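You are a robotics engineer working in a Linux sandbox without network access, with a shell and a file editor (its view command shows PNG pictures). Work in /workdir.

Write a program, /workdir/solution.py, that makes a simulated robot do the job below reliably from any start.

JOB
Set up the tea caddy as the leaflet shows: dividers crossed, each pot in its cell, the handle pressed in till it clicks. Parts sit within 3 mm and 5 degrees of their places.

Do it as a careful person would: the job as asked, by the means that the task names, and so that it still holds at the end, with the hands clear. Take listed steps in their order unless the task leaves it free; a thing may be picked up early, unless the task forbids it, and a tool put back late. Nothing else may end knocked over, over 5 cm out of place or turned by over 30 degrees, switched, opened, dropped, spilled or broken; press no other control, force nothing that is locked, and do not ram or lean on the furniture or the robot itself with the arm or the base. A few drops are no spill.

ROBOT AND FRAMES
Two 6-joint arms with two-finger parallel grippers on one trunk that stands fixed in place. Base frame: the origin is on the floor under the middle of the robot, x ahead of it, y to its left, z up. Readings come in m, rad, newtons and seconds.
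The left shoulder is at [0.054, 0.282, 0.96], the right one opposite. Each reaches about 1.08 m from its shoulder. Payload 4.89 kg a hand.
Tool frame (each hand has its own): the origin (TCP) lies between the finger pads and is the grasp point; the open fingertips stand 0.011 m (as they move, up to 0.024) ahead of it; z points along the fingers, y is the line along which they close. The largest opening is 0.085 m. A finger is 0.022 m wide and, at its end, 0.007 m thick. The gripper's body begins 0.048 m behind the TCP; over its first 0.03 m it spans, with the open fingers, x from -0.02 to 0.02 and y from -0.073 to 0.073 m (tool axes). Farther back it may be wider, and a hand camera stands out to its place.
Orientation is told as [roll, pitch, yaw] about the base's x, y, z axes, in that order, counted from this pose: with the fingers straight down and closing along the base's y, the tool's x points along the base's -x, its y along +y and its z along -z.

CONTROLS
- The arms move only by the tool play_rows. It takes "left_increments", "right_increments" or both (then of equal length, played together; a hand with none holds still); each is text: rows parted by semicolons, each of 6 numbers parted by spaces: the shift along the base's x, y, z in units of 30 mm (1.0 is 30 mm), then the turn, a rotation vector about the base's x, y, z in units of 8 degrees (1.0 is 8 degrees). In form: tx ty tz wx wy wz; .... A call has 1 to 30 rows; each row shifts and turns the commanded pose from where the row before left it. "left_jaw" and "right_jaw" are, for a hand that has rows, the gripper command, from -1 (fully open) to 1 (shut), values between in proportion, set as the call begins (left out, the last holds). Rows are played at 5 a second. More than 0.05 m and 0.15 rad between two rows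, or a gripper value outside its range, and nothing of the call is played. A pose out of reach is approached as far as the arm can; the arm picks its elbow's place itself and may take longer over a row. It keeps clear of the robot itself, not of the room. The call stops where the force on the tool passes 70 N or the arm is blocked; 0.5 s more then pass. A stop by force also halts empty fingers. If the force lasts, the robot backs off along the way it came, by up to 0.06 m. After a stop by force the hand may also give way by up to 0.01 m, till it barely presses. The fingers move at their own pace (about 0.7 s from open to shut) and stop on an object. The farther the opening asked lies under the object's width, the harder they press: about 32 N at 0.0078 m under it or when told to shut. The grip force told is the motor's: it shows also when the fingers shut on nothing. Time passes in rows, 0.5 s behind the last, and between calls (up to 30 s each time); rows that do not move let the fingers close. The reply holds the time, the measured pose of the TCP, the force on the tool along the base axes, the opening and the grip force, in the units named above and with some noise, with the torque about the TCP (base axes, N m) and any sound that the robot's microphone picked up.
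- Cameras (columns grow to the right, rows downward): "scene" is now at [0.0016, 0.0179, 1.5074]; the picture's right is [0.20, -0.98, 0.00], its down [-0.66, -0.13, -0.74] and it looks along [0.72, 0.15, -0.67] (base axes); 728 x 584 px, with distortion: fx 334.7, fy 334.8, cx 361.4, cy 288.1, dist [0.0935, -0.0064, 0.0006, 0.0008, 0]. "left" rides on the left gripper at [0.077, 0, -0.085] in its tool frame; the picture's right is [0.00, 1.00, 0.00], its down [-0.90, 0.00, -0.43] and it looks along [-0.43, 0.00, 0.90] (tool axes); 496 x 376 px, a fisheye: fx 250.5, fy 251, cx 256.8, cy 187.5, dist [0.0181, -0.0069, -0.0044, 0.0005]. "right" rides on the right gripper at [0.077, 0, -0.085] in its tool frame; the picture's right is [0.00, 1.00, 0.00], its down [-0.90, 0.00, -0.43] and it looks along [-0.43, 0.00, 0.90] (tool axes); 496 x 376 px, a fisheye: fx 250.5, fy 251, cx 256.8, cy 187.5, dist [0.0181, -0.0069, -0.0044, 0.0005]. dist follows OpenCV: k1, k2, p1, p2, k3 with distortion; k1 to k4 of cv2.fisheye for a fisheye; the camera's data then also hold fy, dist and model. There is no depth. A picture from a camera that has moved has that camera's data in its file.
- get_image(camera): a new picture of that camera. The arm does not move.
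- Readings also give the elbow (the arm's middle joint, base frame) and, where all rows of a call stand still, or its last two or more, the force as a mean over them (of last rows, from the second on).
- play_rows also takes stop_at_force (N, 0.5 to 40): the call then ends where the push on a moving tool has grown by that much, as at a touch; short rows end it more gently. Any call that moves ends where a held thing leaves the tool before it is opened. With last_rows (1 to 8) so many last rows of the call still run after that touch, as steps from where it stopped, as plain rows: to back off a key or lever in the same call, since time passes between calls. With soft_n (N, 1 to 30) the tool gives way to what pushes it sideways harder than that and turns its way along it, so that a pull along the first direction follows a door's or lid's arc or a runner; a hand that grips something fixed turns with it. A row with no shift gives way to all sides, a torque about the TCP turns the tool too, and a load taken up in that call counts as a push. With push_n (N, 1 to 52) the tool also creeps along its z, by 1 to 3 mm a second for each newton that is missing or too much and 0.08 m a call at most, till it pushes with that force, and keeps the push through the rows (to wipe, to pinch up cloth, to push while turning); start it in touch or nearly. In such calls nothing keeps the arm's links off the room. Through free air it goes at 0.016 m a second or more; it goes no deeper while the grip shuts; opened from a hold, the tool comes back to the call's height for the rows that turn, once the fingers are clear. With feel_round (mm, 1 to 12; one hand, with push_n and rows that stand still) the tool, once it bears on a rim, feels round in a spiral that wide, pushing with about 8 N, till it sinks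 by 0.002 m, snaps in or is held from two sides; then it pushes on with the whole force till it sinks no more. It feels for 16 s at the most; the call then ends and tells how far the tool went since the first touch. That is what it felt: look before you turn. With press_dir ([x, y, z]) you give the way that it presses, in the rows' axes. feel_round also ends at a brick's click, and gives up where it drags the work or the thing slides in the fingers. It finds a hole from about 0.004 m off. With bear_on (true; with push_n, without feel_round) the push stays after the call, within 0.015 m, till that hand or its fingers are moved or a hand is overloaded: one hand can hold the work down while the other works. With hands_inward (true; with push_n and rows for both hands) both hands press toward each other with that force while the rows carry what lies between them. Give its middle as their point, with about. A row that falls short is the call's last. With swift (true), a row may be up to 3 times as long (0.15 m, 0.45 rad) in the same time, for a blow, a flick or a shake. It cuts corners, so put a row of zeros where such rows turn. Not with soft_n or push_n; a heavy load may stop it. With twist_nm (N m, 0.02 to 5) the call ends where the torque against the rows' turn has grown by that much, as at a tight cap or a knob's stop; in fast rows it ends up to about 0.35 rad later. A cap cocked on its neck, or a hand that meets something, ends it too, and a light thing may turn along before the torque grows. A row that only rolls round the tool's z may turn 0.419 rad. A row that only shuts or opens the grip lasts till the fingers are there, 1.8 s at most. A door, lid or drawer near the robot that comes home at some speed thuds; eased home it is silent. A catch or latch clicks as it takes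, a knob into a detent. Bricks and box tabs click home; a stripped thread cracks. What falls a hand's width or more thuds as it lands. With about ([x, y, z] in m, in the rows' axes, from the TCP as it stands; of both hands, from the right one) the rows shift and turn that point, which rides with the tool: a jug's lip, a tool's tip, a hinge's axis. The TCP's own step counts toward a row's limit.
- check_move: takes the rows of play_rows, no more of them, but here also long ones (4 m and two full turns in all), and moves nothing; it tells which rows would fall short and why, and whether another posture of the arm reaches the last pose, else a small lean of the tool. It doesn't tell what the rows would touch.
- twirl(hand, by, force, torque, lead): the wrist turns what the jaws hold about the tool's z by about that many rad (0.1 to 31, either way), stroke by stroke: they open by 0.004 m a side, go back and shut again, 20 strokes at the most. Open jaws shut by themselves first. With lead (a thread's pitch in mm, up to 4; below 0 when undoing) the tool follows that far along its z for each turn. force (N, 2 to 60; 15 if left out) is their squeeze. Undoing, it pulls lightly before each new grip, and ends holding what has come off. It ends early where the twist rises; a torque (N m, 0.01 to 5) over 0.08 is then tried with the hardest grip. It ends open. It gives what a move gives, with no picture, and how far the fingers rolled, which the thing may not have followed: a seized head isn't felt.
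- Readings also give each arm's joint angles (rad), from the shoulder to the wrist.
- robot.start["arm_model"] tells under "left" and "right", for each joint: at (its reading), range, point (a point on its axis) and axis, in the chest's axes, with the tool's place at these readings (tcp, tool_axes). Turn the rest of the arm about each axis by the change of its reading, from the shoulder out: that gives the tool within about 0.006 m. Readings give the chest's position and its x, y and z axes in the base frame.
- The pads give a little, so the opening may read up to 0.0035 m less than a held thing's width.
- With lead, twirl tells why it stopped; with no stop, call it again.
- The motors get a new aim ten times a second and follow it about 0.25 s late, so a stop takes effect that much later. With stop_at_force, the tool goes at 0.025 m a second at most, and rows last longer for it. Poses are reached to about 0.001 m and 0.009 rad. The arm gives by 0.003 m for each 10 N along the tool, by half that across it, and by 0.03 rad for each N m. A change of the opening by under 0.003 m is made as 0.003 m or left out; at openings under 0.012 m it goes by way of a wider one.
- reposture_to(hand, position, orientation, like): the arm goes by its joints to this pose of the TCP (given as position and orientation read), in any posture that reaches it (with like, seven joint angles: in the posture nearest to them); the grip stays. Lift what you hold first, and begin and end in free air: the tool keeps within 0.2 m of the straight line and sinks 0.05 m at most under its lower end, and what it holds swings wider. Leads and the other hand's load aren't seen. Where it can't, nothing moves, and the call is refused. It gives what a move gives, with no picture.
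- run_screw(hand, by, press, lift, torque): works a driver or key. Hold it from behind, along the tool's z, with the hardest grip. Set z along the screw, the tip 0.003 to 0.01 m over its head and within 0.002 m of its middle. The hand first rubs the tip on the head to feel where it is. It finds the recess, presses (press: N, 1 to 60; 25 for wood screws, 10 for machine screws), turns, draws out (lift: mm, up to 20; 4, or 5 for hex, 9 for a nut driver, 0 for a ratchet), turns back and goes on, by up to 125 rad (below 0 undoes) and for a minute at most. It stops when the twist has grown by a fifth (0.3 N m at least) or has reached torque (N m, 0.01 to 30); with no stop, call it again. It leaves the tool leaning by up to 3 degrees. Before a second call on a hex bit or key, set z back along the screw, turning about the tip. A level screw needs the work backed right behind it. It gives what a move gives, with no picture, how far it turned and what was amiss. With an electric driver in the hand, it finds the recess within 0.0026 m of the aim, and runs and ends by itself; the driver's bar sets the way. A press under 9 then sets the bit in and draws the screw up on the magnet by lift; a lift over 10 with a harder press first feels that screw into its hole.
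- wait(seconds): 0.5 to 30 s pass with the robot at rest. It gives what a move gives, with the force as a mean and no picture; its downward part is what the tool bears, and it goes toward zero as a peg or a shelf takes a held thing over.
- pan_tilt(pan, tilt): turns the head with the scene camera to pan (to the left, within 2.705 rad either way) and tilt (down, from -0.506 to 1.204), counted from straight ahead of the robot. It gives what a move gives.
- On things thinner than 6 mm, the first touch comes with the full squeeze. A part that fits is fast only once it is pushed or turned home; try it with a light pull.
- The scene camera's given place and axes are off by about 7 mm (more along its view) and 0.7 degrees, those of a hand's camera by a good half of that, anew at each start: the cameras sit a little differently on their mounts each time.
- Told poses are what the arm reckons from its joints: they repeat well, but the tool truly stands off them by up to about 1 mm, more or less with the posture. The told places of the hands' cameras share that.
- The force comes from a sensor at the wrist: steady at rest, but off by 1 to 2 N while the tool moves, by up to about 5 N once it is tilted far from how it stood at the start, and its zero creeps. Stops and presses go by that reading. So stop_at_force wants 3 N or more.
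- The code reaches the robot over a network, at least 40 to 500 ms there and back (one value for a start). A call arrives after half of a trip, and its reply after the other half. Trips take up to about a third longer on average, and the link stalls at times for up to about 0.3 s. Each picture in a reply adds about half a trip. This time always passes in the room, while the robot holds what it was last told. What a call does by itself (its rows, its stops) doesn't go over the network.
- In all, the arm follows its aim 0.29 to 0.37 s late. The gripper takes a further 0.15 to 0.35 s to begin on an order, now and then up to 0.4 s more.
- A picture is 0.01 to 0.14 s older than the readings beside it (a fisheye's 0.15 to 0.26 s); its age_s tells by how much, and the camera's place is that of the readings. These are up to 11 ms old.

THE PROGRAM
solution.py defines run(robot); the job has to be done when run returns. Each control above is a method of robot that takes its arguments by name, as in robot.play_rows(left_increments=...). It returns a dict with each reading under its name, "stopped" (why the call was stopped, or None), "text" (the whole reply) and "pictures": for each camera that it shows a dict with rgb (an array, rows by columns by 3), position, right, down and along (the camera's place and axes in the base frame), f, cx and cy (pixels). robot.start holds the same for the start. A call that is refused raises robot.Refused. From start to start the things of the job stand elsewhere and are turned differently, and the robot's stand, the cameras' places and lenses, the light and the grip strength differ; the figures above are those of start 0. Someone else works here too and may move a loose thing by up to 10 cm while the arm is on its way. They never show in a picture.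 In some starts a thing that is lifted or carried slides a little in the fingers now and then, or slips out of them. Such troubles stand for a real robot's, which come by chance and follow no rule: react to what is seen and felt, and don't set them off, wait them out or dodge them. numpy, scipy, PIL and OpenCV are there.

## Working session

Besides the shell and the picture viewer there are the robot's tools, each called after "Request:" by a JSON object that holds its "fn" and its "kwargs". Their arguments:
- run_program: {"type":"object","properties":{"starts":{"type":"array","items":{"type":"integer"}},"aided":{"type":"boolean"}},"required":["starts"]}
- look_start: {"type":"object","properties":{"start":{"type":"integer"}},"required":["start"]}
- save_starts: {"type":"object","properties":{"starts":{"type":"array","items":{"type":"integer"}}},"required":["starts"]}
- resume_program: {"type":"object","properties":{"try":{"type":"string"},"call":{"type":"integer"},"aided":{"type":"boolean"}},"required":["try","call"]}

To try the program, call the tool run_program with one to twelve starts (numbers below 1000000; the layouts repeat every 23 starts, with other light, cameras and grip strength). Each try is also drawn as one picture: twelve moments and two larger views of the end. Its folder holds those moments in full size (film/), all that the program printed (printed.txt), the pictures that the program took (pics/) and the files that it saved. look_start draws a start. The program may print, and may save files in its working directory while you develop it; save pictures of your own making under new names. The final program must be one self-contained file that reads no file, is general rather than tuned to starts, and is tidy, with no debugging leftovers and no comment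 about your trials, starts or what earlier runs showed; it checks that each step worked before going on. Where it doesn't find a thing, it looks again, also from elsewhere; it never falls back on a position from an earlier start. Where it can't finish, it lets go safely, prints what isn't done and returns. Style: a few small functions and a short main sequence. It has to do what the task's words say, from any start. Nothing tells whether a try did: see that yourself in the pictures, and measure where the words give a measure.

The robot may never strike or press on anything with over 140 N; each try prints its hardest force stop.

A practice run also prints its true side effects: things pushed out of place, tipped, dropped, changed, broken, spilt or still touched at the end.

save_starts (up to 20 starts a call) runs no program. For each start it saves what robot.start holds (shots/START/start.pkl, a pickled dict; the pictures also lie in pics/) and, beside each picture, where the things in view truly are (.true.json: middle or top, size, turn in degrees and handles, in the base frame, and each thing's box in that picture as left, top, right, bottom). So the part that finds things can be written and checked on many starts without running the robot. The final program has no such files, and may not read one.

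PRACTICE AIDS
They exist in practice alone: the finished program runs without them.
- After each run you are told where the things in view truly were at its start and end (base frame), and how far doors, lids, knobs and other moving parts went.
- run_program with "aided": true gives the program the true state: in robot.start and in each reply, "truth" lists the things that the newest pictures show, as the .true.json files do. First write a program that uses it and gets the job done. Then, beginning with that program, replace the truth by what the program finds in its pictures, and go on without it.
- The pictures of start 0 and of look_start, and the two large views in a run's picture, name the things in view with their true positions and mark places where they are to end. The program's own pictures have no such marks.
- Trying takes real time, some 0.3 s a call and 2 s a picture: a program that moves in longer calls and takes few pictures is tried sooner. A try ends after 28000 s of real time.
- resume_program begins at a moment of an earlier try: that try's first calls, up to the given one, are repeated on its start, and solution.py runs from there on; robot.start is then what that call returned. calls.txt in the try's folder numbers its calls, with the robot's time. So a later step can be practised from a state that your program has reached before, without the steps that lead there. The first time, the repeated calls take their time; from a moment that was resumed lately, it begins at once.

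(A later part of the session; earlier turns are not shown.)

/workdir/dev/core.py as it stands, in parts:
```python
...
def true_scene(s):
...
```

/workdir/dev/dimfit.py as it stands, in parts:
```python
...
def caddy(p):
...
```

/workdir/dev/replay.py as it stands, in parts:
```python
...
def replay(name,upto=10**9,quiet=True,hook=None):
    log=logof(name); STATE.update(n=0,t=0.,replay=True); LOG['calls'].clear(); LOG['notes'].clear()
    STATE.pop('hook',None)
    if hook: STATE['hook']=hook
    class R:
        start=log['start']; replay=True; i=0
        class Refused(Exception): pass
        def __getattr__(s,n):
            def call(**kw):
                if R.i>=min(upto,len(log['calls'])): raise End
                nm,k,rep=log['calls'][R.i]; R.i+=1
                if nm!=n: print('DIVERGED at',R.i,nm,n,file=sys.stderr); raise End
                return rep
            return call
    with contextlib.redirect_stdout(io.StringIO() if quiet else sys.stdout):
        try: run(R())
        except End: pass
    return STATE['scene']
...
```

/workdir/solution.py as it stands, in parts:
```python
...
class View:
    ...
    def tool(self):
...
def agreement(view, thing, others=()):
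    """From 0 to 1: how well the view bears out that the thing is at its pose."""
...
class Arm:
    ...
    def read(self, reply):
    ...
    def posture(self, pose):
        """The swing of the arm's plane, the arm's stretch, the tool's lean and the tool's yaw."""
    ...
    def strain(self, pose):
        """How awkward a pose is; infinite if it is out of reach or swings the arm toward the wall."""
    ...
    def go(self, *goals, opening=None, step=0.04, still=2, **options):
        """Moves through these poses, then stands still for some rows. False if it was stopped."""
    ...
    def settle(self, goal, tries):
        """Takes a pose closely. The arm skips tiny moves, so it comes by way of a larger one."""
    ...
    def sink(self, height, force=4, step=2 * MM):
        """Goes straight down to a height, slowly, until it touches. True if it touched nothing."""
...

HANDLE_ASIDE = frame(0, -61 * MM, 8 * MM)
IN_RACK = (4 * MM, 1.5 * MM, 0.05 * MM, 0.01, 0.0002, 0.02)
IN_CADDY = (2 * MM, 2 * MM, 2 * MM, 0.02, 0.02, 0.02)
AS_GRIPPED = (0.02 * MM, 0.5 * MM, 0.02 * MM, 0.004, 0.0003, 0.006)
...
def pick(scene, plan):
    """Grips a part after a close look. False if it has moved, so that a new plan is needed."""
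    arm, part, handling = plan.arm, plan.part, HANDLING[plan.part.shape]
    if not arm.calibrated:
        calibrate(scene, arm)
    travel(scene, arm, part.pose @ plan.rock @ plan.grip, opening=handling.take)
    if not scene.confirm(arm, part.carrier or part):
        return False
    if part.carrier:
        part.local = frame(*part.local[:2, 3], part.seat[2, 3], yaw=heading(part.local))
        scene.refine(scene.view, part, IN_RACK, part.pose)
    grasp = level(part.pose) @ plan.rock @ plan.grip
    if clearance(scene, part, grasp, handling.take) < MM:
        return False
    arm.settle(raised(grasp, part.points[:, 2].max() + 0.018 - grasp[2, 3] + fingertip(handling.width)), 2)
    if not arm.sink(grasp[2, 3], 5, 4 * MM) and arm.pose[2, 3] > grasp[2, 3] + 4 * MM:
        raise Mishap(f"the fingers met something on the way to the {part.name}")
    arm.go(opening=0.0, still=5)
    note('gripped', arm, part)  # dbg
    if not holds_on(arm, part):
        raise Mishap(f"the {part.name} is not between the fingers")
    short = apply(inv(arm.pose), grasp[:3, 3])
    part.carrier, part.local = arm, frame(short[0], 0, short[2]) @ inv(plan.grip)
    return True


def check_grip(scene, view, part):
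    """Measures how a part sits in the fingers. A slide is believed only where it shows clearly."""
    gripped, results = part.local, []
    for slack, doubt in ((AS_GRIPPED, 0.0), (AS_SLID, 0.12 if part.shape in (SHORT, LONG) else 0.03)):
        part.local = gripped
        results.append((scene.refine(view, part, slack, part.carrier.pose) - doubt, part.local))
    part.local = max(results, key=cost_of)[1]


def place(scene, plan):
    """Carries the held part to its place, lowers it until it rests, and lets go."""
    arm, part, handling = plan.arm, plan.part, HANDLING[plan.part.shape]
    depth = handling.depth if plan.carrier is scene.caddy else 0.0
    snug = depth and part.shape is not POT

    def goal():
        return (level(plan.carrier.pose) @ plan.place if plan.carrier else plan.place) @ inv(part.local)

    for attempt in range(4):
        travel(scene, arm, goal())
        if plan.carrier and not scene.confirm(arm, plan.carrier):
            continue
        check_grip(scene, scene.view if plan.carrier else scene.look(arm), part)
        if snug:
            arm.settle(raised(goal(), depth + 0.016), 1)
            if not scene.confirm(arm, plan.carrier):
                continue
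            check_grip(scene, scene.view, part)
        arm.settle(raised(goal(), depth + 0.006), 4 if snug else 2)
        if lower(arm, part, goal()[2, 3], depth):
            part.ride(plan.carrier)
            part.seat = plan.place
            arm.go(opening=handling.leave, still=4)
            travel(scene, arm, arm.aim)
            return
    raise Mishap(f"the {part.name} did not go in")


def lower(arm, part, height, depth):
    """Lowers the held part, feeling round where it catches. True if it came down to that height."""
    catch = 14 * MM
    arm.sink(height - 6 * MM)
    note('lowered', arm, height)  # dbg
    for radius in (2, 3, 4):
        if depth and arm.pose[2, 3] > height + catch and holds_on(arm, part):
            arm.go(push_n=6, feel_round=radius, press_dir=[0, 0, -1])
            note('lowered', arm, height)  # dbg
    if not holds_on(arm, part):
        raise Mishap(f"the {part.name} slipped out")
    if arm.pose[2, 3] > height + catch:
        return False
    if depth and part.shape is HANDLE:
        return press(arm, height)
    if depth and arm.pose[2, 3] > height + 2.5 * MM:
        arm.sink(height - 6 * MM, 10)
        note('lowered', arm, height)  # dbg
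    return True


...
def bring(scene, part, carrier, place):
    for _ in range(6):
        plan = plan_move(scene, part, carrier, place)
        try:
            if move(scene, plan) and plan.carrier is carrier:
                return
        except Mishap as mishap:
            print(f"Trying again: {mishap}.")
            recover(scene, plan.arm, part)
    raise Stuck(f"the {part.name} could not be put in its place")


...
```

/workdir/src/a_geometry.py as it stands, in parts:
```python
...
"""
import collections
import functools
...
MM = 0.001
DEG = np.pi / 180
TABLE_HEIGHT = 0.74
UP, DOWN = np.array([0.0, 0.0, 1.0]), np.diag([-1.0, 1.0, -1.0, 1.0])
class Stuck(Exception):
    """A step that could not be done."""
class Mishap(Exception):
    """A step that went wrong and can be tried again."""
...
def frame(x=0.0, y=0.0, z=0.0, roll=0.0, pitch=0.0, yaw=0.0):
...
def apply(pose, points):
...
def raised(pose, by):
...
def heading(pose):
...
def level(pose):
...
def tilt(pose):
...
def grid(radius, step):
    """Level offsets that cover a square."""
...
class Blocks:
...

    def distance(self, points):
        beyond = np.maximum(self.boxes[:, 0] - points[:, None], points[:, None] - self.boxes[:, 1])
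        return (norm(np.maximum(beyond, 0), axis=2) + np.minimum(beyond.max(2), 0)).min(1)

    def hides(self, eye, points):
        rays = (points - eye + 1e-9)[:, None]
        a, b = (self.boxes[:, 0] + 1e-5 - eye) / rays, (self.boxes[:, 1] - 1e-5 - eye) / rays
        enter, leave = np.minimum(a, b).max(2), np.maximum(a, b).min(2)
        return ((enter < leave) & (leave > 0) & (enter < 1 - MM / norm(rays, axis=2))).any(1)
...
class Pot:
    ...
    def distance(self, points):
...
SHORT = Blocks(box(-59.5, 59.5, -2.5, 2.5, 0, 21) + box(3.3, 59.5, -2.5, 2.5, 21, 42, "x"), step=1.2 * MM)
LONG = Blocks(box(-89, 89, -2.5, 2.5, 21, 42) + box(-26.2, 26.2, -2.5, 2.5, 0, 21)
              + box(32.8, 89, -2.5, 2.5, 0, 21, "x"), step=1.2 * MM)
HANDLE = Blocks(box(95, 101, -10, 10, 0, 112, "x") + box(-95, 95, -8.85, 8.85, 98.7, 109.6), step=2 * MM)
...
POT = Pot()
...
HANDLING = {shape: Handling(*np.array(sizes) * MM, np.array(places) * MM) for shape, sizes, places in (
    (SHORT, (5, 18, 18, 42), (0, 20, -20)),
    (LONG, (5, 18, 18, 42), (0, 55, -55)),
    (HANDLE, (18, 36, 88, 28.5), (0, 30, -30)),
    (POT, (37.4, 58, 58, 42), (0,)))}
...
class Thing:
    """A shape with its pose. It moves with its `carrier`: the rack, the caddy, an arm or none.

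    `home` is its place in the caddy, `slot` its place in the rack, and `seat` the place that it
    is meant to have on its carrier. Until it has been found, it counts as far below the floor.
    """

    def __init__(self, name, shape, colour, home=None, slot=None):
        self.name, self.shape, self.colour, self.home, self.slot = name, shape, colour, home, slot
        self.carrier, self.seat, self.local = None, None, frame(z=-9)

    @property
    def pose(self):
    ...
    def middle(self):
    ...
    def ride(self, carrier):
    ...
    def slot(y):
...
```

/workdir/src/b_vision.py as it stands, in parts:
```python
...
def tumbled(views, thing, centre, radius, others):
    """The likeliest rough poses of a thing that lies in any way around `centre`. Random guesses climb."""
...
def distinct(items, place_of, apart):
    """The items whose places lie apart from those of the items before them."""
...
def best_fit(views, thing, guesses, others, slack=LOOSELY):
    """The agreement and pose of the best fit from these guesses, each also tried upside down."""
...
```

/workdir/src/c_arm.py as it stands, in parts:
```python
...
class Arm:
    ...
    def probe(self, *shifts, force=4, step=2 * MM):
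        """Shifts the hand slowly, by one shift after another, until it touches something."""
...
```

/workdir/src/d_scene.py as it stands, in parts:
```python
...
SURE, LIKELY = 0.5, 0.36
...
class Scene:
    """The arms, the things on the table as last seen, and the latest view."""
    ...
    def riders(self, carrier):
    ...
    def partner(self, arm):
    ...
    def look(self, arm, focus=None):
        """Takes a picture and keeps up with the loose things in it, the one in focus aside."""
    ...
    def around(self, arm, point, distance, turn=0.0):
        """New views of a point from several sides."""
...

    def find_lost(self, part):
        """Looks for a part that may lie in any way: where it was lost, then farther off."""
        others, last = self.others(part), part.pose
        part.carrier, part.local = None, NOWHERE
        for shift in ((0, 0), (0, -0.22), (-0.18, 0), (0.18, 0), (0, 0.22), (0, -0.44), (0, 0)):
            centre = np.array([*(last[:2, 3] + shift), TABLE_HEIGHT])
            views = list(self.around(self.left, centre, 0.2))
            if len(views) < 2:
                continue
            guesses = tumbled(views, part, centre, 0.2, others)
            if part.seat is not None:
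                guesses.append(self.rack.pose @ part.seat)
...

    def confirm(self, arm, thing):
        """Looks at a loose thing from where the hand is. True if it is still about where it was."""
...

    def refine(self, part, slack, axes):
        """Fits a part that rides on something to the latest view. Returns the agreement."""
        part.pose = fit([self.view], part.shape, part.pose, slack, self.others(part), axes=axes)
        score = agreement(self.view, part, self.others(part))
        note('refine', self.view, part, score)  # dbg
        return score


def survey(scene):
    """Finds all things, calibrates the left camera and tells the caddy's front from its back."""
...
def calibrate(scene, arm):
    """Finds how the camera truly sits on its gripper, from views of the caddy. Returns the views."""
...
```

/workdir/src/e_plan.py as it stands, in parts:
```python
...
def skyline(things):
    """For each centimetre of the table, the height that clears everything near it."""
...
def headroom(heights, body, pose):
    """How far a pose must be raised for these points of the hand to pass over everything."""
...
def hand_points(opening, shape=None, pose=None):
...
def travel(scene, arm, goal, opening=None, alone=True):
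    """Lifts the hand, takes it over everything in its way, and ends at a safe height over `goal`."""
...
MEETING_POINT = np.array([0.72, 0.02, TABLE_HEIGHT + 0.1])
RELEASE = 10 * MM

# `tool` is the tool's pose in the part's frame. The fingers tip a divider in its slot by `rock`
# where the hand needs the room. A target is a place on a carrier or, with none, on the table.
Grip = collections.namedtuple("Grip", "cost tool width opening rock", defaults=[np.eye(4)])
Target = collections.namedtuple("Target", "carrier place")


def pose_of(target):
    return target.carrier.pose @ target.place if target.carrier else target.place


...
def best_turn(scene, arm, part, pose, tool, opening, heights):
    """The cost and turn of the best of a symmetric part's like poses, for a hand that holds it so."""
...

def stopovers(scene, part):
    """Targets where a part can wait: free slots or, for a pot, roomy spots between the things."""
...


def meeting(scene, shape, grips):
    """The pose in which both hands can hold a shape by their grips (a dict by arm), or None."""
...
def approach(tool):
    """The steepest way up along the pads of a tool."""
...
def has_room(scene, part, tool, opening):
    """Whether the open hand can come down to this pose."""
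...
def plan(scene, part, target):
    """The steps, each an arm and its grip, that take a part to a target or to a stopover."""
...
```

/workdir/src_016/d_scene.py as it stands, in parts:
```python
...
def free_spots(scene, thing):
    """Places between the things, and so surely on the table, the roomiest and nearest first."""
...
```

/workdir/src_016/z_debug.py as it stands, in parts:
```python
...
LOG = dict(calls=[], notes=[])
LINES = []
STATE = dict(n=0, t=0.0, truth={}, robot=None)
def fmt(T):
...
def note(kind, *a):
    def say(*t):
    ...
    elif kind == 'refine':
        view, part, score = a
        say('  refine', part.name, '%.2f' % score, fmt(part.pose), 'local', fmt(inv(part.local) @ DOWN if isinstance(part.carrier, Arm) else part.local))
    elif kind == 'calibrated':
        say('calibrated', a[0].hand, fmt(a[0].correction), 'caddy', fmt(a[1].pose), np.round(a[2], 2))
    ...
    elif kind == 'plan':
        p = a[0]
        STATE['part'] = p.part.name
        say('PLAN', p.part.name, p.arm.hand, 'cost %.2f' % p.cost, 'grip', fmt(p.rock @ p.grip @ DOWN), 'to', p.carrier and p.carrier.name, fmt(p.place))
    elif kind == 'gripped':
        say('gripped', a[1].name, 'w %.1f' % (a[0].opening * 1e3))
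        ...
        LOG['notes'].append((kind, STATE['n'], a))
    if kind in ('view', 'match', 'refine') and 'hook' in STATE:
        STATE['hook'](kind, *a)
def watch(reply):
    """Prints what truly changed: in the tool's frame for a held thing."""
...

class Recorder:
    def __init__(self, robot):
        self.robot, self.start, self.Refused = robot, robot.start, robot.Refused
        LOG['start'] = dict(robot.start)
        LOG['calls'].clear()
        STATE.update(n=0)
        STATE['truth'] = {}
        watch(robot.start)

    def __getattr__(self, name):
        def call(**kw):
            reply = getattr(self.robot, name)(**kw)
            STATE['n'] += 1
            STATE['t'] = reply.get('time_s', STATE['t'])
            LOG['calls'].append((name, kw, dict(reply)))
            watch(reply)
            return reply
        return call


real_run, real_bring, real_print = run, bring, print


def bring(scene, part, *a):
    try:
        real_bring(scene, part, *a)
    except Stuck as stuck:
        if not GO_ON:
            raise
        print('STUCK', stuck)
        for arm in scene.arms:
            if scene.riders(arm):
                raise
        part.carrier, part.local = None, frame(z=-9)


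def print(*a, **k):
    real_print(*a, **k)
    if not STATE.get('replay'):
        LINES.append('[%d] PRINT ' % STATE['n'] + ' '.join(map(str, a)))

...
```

```bash
cd /workdir; python - <<'E'
import re
p='src/a_geometry.py'; s=open(p).read()
s=s.replace('''    def distance(self, points):
        return self.shape.distance(apply(inv(self.pose), points))

''','''    def distance(self, points):
        return self.shape.distance(apply(inv(self.pose), points))

    def misfit(self, pose):
        """How far the thing reaches out of the room that it would take up at this pose."""
        return self.shape.distance(apply(inv(pose), self.points)).max()

''')
s=s.replace('''Until it has been found, it counts as far below the floor.''','''While it isn't found, it counts as far below the floor.''')
open(p,'w').write(s)

p='src/d_scene.py'; s=open(p).read()
a=s.index('    def find_lost'); b=s.index('    def confirm')
s=s[:a]+'''    def find_lost(self, part, guesses):
        """Looks for a part that may lie in any way: where it was lost, then farther off."""
        others, last = self.others(part), part.middle[:2]
        part.carrier, part.local = None, frame(*last, -9)
        for shift in ((0, 0), (0, -0.22), (-0.18, 0), (0.18, 0), (0, 0.22), (0, -0.44), (0, 0)):
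            centre = np.array([*(last + shift), TABLE_HEIGHT])
            views = list(self.around(self.left, centre, 0.2))
            if len(views) < 2:
                continue
            score, pose = best_fit(views, part, guesses + tumbled(views, part, centre, 0.2, others), others)
            note('tumbled', views, part, score, pose, centre)  # dbg
            if score > LIKELY:
                part.pose = pose
                return
        raise Stuck(f"the {part.name} was not found")

'''+s[b:]
s=s.replace('''        score = agreement(self.view, part, self.others(part))
        note('refine', self.view, part, score)  # dbg
        return score
''','''        note('refine', self, part, slack)  # dbg
        return agreement(self.view, part, self.others(part))
''')
open(p,'w').write(s)

p='src/e_plan.py'; s=open(p).read()
s=s.replace('''RELEASE = 10 * MM
''','''HANDLE_ASIDE = frame(0, -61 * MM, 8 * MM)
RELEASE = 10 * MM
''')
s=s.replace('''# where the hand needs the room. A target is a place on a carrier or, with none, on the table.
''','''# where the hand needs the room. A target is a place on a carrier or, with none, on the table;
# its `depth` is how far the part goes in there.
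''')
s=s.replace('''Target = collections.namedtuple("Target", "carrier place")
''','''Target = collections.namedtuple("Target", "carrier place depth", defaults=[0.0])
''')
s=s.replace('''    return target.carrier.pose @ target.place if target.carrier else target.place
''','''    return level(target.carrier.pose) @ target.place if target.carrier else target.place
''')
a=s.index('def stopovers'); b=s.index('def meeting')
s=s[:a]+'''def free_spots(scene, part):
    """Roomy spots on the table, in between the places where the things stood."""
    ground = np.array([*scene.caddy.middle[:2], TABLE_HEIGHT]) + grid(0.4, 0.02)
    ground = ground[scene.spread.find_simplex(ground[:, :2]) >= 0]
    room = np.min([other.distance(ground + 0.015 * UP) for other in scene.others(part)], axis=0)
    costs = norm(ground - MEETING_POINT, axis=1) / 5 - np.minimum(room, 0.08)
    return distinct([ground[i] for i in np.argsort(costs) if room[i] > 0.035], np.array, 0.05)[:6]


def stopovers(scene, part):
    """Targets where a part can wait: free spots for a pot, free slots of the rack for the others."""
    if part.shape is POT:
        return [Target(None, frame(*spot)) for spot in free_spots(scene, part)]
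    slots = [HANDLE_ASIDE, part.slot] if part.shape is HANDLE else [part.slot, scene.parts[1].slot]
    taken = [rider.local[1, 3] for rider in scene.riders(scene.rack)]
    return [Target(scene.rack, slot) for slot in slots if all(abs(slot[1, 3] - y) > 0.02 for y in taken)]


'''+s[b:]
open(p,'w').write(s)
E
cat > src/f_job.py <<'E'


# ---------------------------------------------------------------- handling the parts

IN_RACK = (4 * MM, 1.5 * MM, 0.05 * MM, 0.01, 0.0002, 0.02)
IN_PLACE = (2 * MM, 2 * MM, 0.3 * MM, 0.002, 0.002, 0.02)
AS_GRIPPED = (0.02 * MM, 0.5 * MM, 0.02 * MM, 0.004, 0.0003, 0.006)
AS_SHIFTED = (2 * MM, 0.5 * MM, 2 * MM, 0.004, 0.0003, 0.006)
AS_TWISTED = (4 * MM, 0.5 * MM, 4 * MM, 0.004, 0.05, 0.006)
CAUGHT = 16 * MM


def pick(scene, part, arm, grip):
    """Grips a part after a close look. False if it has moved, so that a new plan is needed."""
    if not arm.calibrated:
        calibrate(scene, arm)
    travel(scene, arm, part.pose @ grip.rock @ grip.tool, opening=grip.opening)
    if not scene.confirm(arm, part.carrier or part):
        return False
    if part.carrier:
        part.local = frame(*part.local[:2, 3], part.seat[2, 3], yaw=heading(part.local))
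        if scene.refine(part, IN_RACK, part.pose) < LIKELY:
            raise Mishap(f"the {part.name} is not where it was")
    goal = (level(part.pose) if tilt(part.pose) < 3 * DEG else part.pose) @ grip.rock @ grip.tool
    if not has_room(scene, part, goal, grip.opening):
        return False
    way = 0.025 * approach(goal)
    rise = headroom(skyline(scene.things), hand_points(grip.opening), frame(*way) @ goal) * UP
    arm.settle(frame(*way + rise) @ goal, 2)
    arm.probe(-rise, -way, force=5, step=4 * MM)
    shut_on(part, arm, grip, goal)
    return True


def shut_on(part, arm, grip, goal):
    """Shuts the fingers, which should stand at `goal`, and checks that they hold the part."""
    if norm((arm.pose - goal)[:3, 3]) > 5 * MM:
        raise Mishap(f"the fingers met something on the way to the {part.name}")
    arm.go(opening=0.0, still=5)
    note('gripped', arm, part)  # dbg
    if abs(arm.opening - grip.width) > 3.5 * MM:
        raise Mishap(f"the {part.name} is not between the fingers")
    short = apply(inv(arm.pose), goal[:3, 3])
    part.carrier, part.local, arm.held_width = arm, frame(short[0], 0, short[2]) @ inv(grip.tool), arm.opening


def check_grip(scene, part):
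    """Measures how a part sits in the fingers. A slide is believed only where it shows clearly."""
    gripped, results, thin = part.pose, [], part.shape in (SHORT, LONG)
    kinds = ((AS_GRIPPED, 0.0), (AS_SHIFTED, 0.1 if thin else 0.0), (AS_TWISTED, 0.15 if thin else 0.06))
    for slide, (slack, doubt) in itertools.product(np.arange(4) * 4 * MM, kinds):
        part.pose = raised(gripped, -slide)
        results.append((scene.refine(part, slack, part.carrier.pose) - doubt - 0.05 * (slide > 0), part.local))
    part.local = max(results, key=cost_of)[1]
    note('held', part, results)  # dbg


def hand_over(scene, part, given, taker, grip):
    """Passes a part from the hand that holds it by the grip `given` to the other hand."""
    giver = part.carrier
    pose = meeting(scene, part.shape, {giver: given, taker: grip})
    if pose is None:
        raise Mishap(f"there is no room to pass the {part.name} on")
    travel(scene, giver, pose @ inv(part.local))
    travel(scene, taker, part.pose @ grip.tool @ frame(z=-0.1), opening=grip.opening + RELEASE, alone=False)
    try:
        taker.settle(part.pose @ grip.tool @ frame(z=-0.045), 1)
        scene.look(scene.left)
        check_grip(scene, part)
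        goal = part.pose @ grip.tool
        taker.settle(goal @ frame(z=-0.04), 1)
        taker.probe(0.04 * goal[:3, 2], force=5, step=4 * MM)
        shut_on(part, taker, grip, goal)
    finally:
        free = scene.partner(part.carrier)
        free.go(opening=(grip if free is taker else given).opening + RELEASE, still=4)
        free.go(free.aim @ frame(z=-0.1), step=0.015)


def take(scene, part, target):
    """Takes a part up so that it can be set in place. False if a new plan is needed."""
    steps = plan(scene, part, target)
    note('plan', part, steps)  # dbg
    if not pick(scene, part, *steps[0]):
        return False
    for (_, given), step in itertools.pairwise(steps):
        hand_over(scene, part, given, *step)
    return True


def within_reach(scene, part, targets):
    """The first target that suits the way the part is held, turned as is easiest for the arm."""
    arm, heights = part.carrier, skyline(scene.others(part))
    for target in (target for target in targets if arm.calibrated or not target.carrier):
        turn = best_turn(scene, arm, part, pose_of(target), inv(part.local), arm.held_width + RELEASE, heights)[1]
        if turn is not None:
            return target._replace(place=target.place @ turn)
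    lay_down(scene, part)
    raise Mishap(f"no place for the {part.name} was in reach")


def take_aim(scene, part, target):
    """Holds the part just over a target, corrected by close looks. False if the target has moved."""
    arm = part.carrier
    travel(scene, arm, pose_of(target) @ inv(part.local))
    for tries in (1, 4) if target.depth and part.shape is not POT else (2,):
        if not target.carrier:
            scene.look(arm)
        elif not scene.confirm(arm, target.carrier):
            return False
        if arm.calibrated:
            check_grip(scene, part)
        arm.settle(raised(pose_of(target), target.depth + 0.018) @ inv(part.local), tries)
    return True


def lower(part, target):
    """Lowers the held part, feeling round where it catches. True if it came down to the target."""
    arm = part.carrier
    height = (pose_of(target) @ inv(part.local))[2, 3]
    arm.sink(height - 6 * MM)
    note('lowered', arm, height)  # dbg
    for radius in (2, 3, 4):
        if target.depth and arm.holds_on and arm.pose[2, 3] > height + CAUGHT:
            arm.go(push_n=6, feel_round=radius, press_dir=[0, 0, -1])
            note('lowered', arm, height)  # dbg
    if not arm.holds_on:
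        raise Mishap(f"the {part.name} slipped out")
    if target.depth and 2.5 * MM < arm.pose[2, 3] - height < CAUGHT:
        arm.sink(height - 6 * MM, force=10)
        note('lowered', arm, height)  # dbg
    return arm.pose[2, 3] < height + CAUGHT


def press(arm):
    """Pushes down, harder each time, until a click is heard. False if there is none."""
    for force in (25, 32, 40):
        arm.sink(arm.pose[2, 3] - 0.03, force=force, step=3 * MM)
        if arm.reply.get("heard"):
            return True
    return False


def let_go(scene, arm):
    """Opens the fingers a little and lifts the hand clear."""
    arm.go(opening=arm.opening + RELEASE, still=4)
    travel(scene, arm, arm.aim, alone=False)


def lay_down(scene, part):
    """Lays a part on a free spot of the table, just as it is held."""
    arm = part.carrier
    goals = [frame(*(spot - part.middle)[:2]) @ arm.aim for spot in free_spots(scene, part)]
    travel(scene, arm, next((goal for goal in goals if arm.strain(goal) < np.inf), arm.aim))
    arm.sink(TABLE_HEIGHT, step=4 * MM)
    part.ride(None)
    let_go(scene, arm)


def put(scene, part, targets):
    """Sets the held part down at the first target in reach, and checks that it sits there."""
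    arm = part.carrier
    for attempt in range(4):
        target = within_reach(scene, part, targets)
        in_line = not attempt and part.misfit(raised(pose_of(target), (part.pose - pose_of(target))[2, 3])) < 2 * MM
        if (in_line or take_aim(scene, part, target)) and lower(part, target):
            break
    else:
        raise Mishap(f"the {part.name} did not go in")
    clicked = part.shape is HANDLE and target.carrier is scene.caddy and press(arm)
    part.carrier, part.seat, part.local = target.carrier, target.place, target.place
    let_go(scene, arm)
    if arm.calibrated and target.carrier:
        scene.confirm(arm, target.carrier)
        seen = scene.refine(part, IN_PLACE, part.pose) > LIKELY and part.misfit(pose_of(target)) < 4 * MM
        if not (seen or clicked):
            raise Mishap(f"the {part.name} does not sit right")


def recover(scene, part, target):
    """After a mishap: sets the part down if it is still held, or else frees the hands and finds it."""
    if part.carrier in scene.arms and part.carrier.holds_on:
        return put(scene, part, stopovers(scene, part) + [target])
    part.ride(None)
    for arm in scene.arms:
        let_go(scene, arm)
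    seats = [seat for seat in [target] + stopovers(scene, part) if seat.carrier]
    scene.find_lost(part, [pose_of(seat) for seat in seats])
    for seat in seats:
        if part.misfit(pose_of(seat)) < 3 * MM and not (seat.depth and part.shape is HANDLE):
            part.ride(seat.carrier)
            part.seat = seat.place


def bring(scene, part, target):
    """Takes a part to a target. After a mishap it goes on from where the part is then."""
    troubled = False
    for _ in range(14):
        try:
            if troubled:
                recover(scene, part, target)
                troubled = False
            if part.carrier is target.carrier and np.allclose(part.seat[:, 3], target.place[:, 3]):
                return
            if take(scene, part, target):
                put(scene, part, [target] + stopovers(scene, part))
        except Mishap as mishap:
            print(f"Trying again: {mishap}.")
            troubled = True
    raise Stuck(f"the {part.name} could not be put in its place")


def withdraw(scene):
    """Lays down whatever is still held and takes both hands away."""
    for arm in scene.arms:
        for part in scene.riders(arm):
            lay_down(scene, part)
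    for arm in scene.arms:
        travel(scene, arm, arm.rest)


def run(robot):
    scene = Scene(robot)
    note('scene', scene)  # dbg
    try:
        survey(scene)
        for part in scene.parts:
            if part.shape is LONG:
                # The handle stands too close behind the long divider for the hand.
                bring(scene, scene.parts[-1], Target(scene.rack, HANDLE_ASIDE))
            bring(scene, part, Target(scene.caddy, part.home, HANDLING[part.shape].depth))
    except (Stuck, Mishap, robot.Refused) as reason:
        undone = ", ".join(part.name for part in scene.parts if part.carrier is not scene.caddy)
        print(f"Stopped, as {reason}. Not in place: {undone}.")
    with contextlib.suppress(Mishap, robot.Refused):
        withdraw(scene)
E
sed -i 's/^import collections$/import collections\nimport contextlib/' src/a_geometry.py
python - <<'E'
p='/workdir/src/z_debug.py'; s=open(p).read()
s=s.replace('''        view, part, score = a
        say('  refine', part.name, '%.2f' % score, fmt(part.pose), 'local', fmt(inv(part.local) @ DOWN if isinstance(part.carrier, Arm) else part.local))
''','''        scene, part, slack = a
        if not isinstance(part.carrier, Arm):
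            say('  refine', part.name, '%.2f' % agreement(scene.view, part, scene.others(part)), fmt(part.pose), 'local', fmt(part.local))
    elif kind == 'held':
        part, results = a
        say('  held', part.name, fmt(part.pose), 'tool', fmt(inv(part.local) @ DOWN), 'pick', int(np.argmax([r[0] for r in results])), np.round([r[0] for r in results], 2).tolist())
    elif kind == 'tumbled':
        views, part, score, pose, centre = a
        say('TUMBLED', part.name, '%.2f' % score, fmt(pose), 'middle', np.round(apply(pose, part.shape.middle) * 1e3, 1), 'views', len(views), 'truth', [(np.round(v[0] * 1e3), v[2]['yaw'], v[2]['tilt']) for k, v in STATE['truth'].items() if part.name.split()[-2:][0] in k and (part.shape is not POT or k == part.name)])
''')
s=s.replace('''        p = a[0]
        STATE['part'] = p.part.name
        say('PLAN', p.part.name, p.arm.hand, 'cost %.2f' % p.cost, 'grip', fmt(p.rock @ p.grip @ DOWN), 'to', p.carrier and p.carrier.name, fmt(p.place))
''','''        part, steps = a
        STATE['part'] = part.name
        say('PLAN', part.name, *[('%s cost %.2f w %.0f' % (arm.hand, g.cost, g.width * 1e3), fmt(g.rock @ g.tool @ DOWN)) for arm, g in steps])
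''')
s=s.replace("if kind in ('view', 'match', 'refine') and","if kind in ('view', 'match', 'refine', 'held', 'tumbled') and")
a=s.index('class Recorder'); 
s=s[:a]+'''class Recorder:
    def __init__(self, robot):
        self.robot, self.start, self.Refused = robot, robot.start, robot.Refused
        LOG['start'] = dict(robot.start)
        LOG['calls'].clear()
        STATE.update(n=0, dropped=collections.Counter())
        STATE['truth'] = {}
        self.random = np.random.default_rng(int(abs(robot.start['left_position'][0] * 1e4) + abs(robot.start['right_position'][1] * 1e7)) + SEED)
        watch(robot.start)

    def call(self, name, **kw):
        reply = getattr(self.robot, name)(**kw)
        STATE['n'] += 1
        STATE['t'] = reply.get('time_s', STATE['t'])
        LOG['calls'].append((name, kw, dict(reply)))
        watch(reply)
        return reply

    def __getattr__(self, name):
        return functools.partial(self.call, name)

    def play_rows(self, **kw):
        scene = STATE.get('scene')
        for arm in scene.arms:
            key = arm.hand + '_increments'
            for part in scene.riders(arm):
                rows = kw.get(key, '').split(';')
                flat = np.array([[float(v) for v in r.split()] for r in rows if r]).reshape(-1, 6)
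                if STATE['dropped'][part.name] < DROPS.get(part.name, 0) and len(kw) == 1 and len(flat) and norm(flat[:, :2].sum(0)) > 2 and STATE.get('dropping'):
                    STATE['dropped'][part.name] += 1
                    k = int(self.random.integers(3, len(rows) - 2))
                    self.call('play_rows', **{key: ';'.join(rows[:k])})
                    note('say', 'INJECTED DROP', part.name, 'row', k, 'of', len(rows))
                    self.call('play_rows', **{key: ';'.join(rows[k:k + 2]), arm.hand + '_jaw': float(1 - 2 * (arm.opening + 0.003) / 0.085)})
                    reply = dict(self.call('play_rows', **{key: ';'.join(['0 0 0 0 0 0'] * 4), arm.hand + '_jaw': 1.0}))
                    reply['stopped'] = 'injected'
                    return reply
        return self.call('play_rows', **kw)


real_run, real_bring, real_print, real_take_aim = run, bring, print, take_aim


def take_aim(scene, part, target):
    STATE['dropping'] = True
    try:
        return real_take_aim(scene, part, target)
    finally:
        STATE['dropping'] = False


def bring(scene, part, *a):
    if ONLY and part.name not in ONLY:
        return
    try:
        real_bring(scene, part, *a)
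    except Stuck as stuck:
        if not GO_ON:
            raise
        print('STUCK', stuck)
        for arm in scene.arms:
            if scene.riders(arm):
                raise
        if part.shape is POT and part.pose[2, 3] < 0:
            part.carrier, part.local = None, frame(z=-9)


def print(*a, **k):
    real_print(*a, **k)
    if not STATE.get('replay'):
        LINES.append('[%d] PRINT ' % STATE['n'] + ' '.join(map(str, a)))


GO_ON, SEED, ONLY, DROPS = True, 0, (), {}
#CONFIG


def run(robot):
    try:
        real_run(Recorder(robot))
    except Exception:
        print(traceback.format_exc())
    if not STATE.get('replay'):
        LOG['config'] = GO_ON, SEED, ONLY, DROPS
        pickle.dump(LOG, open('log.pkl', 'wb'))
        note('say', 'rss', resource.getrusage(0).ru_maxrss // 1024)
        open('debug.txt', 'w').write('\\n'.join(LINES) + '\\n')
        LINES.clear()
'''
open(p,'w').write(s)
E
cat > build.sh <<'E'
#!/bin/bash
# build.sh [final | 'python config line']
cd /workdir
if [ "$1" = final ]; then cat src/[a-y]_*.py | grep -v '# dbg$' > solution.py; else cat src/[a-z]_*.py | sed "s/^#CONFIG/$1/" > solution.py; fi
python -m py_compile solution.py && wc -l solution.py; rm -rf __pycache__
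E
cat > dev/t3.py <<'E'
from core import *
for s in map(int,sys.argv[1:]):
    sc=true_scene(s); left=sc.arms[0]; h=sc.parts[-1]; t0=time.time()
    left.swing_limit = left.posture(raised(h.pose, 0.1) @ DOWN)[0] + 1.5 * DEG
    left.calibrated=True
    sc.spread = Delaunay([t.middle[:2] for t in sc.things if not t.carrier])
    o=['%d'%s]
    H=lambda p: Target(sc.caddy,p.home,HANDLING[p.shape].depth)
    for p,t in [(p,H(p)) for p in sc.parts[:2]]+[(h,Target(sc.rack,HANDLE_ASIDE))]+[(p,H(p)) for p in sc.parts[2:]]:
        try:
            steps=plan(sc,p,t); arm,g=steps[0]
            room=has_room(sc,p,p.pose@g.rock@g.tool,g.opening)
            p.carrier=arm; p.local=inv(g.tool); arm.held_width=g.width; cal=arm.calibrated; arm.calibrated=True
            r=within_reach(sc,p,[t]+stopovers(sc,p)); arm.calibrated=cal
            o.append('%s%.0f%s/%.1f%s%s%s'%(arm.hand[0],np.degrees(np.arccos(-g.tool[2,2])),'r' if g.rock[1,2] else '',g.cost,'' if room else ' NOROOM','' if r.carrier is t.carrier else ' VIA','' if len(steps)==1 else ' STEPS'))
        except Stuck: o.append('%s NONE'%p.colour[:3])
        p.carrier=t.carrier; p.local=p.seat=t.place
    print(' '.join(o),'%.1fs'%(time.time()-t0),flush=True)
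E
cd dev; (python t3.py $(seq 0 11) > /tmp/a.txt 2>&1 &  python t3.py $(seq 12 22) > /tmp/b.txt 2>&1; wait); cat /tmp/a.txt /tmp/b.txt
```

```text
0 l0/0.6 l0r/0.9 l0/0.0 l0r/0.5 l10/0.4 l30/1.2 l0/0.0 l10/0.5 l20/0.8 l30/1.4 l0/0.0 1.1s
1 l0/0.5 l0r/0.8 l0/0.0 l0r/0.6 l0/0.0 l40/1.7 l0/0.0 l0/0.4 l10/0.7 l0/0.0 l0/0.0 1.0s
2 l0/0.3 l0r/0.5 l0/0.0 l0r/0.8 l0/0.0 l0/0.1 l30/1.1 l0/0.0 l10/0.6 l0/0.1 l0/0.3 1.1s
3 l0/0.3 l0r/0.5 l0/0.0 l0r/0.8 l20/0.8 l0/0.0 l0/0.0 l40/1.6 l30/1.1 l0/0.4 l0/0.2 0.9s
4 l0/0.4 l0r/0.7 l0/0.0 l0r/0.6 l0/0.0 l10/0.6 l0/0.0 l10/0.4 l30/1.2 l0/0.0 l0/0.1 0.9s
5 l0/0.5 l0r/0.8 l0/0.0 l0r/0.5 l0/0.0 l20/0.7 l0/0.0 l10/0.6 l0/0.2 l10/0.4 l0/0.0 1.0s
6 l0/0.4 l0r/0.7 l0/0.0 l0r/0.6 l0/0.0 l20/1.0 l10/0.4 l0/0.0 l30/1.3 l0/0.0 l0/0.0 0.9s
7 l0/0.5 l0r/0.8 l0/0.0 l0r/0.5 l0/0.0 l0/0.0 l40/1.7 l0/0.0 l20/0.7 l0/0.1 l0/0.0 1.0s
8 l0/0.3 l0r/0.6 l0/0.0 l0r/0.7 l0/0.0 l0/0.0 l10/0.5 l0/0.0 l30/1.5 l0/0.2 l0/0.1 1.0s
9 l0/0.3 l0r/0.5 l0/0.2 l0r/0.8 l10/0.3 r40/1.8 l30/1.6 l0/0.0 l10/0.5 l0/0.1 l0/0.5 1.2s
10 l0/0.5 l0r/0.8 l0/0.0 l0r/0.5 l30/1.4 l20/0.7 l20/0.8 l0/0.4 l0/0.1 l0/0.0 l0/0.0 1.1s
11 l0/0.5 l0r/0.8 l0/0.0 l0r/0.5 l0/0.1 l0/0.0 l20/0.7 l0/0.1 l0/0.1 l0/0.1 l0/0.0 0.9s
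12 l0/0.3 l0r/0.5 l0/0.1 l0r/0.9 l10/0.3 l30/1.3 l20/0.8 l30/1.0 l0/0.1 l0/0.1 l0/0.3 1.2s
13 l0/0.3 l0r/0.5 l0/0.0 l0r/0.8 l0/0.0 l0/0.1 l0/0.1 l0/0.0 l0/0.1 l0/0.1 l0/0.3 1.0s
14 l0/0.4 l0r/0.7 l0/0.0 l0r/0.6 l0/0.0 l0/0.3 l10/0.4 l20/0.7 l10/0.5 r20/1.2 l0/0.0 1.0s
15 l0/0.5 l0r/0.8 l0/0.0 l0r/0.5 l0/0.2 l20/1.1 l0/0.2 l10/0.8 l20/1.0 l0/0.0 l0/0.0 0.9s
16 l0/0.6 l0r/0.9 l0/0.0 l0r/0.5 l10/0.6 l0/0.0 l0/0.0 l20/0.9 l40/1.8 l0/0.4 l0/0.0 1.0s
17 l0/0.3 l0r/0.5 l0/0.0 l0r/0.8 l20/0.7 l30/1.3 l10/0.4 l10/0.7 l30/1.3 l0/0.1 l0/0.3 1.0s
18 l0/0.3 l0r/0.5 l0/0.0 l0r/0.9 l0/0.0 l30/1.1 l0/0.1 l0/0.0 l10/0.4 l0/0.2 l0/0.4 1.0s
19 l0/0.3 l0r/0.5 l0/0.0 l0r/0.8 l10/0.6 l0/0.0 l0/0.0 l0/0.0 l20/0.8 l0/0.0 l0/0.2 1.0s
20 l0/0.3 l0r/0.5 l0/0.0 l0r/0.8 l10/0.3 l20/0.7 l0/0.1 l0/0.0 l40/1.7 l0/0.1 l0/0.3 1.1s
21 l0/0.5 l0r/0.8 l0/0.1 l0r/0.6 l0/0.0 l20/0.7 l0/0.1 l0/0.0 l0/0.0 l0/0.3 l0/0.1 1.0s
22 l10/0.5 l10r/0.8 l0/0.1 l10r/1.4 l20/0.9 l30/1.3 l10/0.6 l45/1.9 l0/0.3 l0/0.2 l20/1.5 1.2s
```

```bash
cd /workdir; python - <<'E'
p='dev/replay.py'; s=open(p).read()
s=s.replace("    STATE.pop('hook',None)\n","    STATE.pop('hook',None)\n    global GO_ON,SEED,ONLY,DROPS\n    GO_ON,SEED,ONLY,DROPS=log.get('config',(True,0,(),{}))\n")
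open(p,'w').write(s)
E
./build.sh
```

```text
1631 solution.py
```

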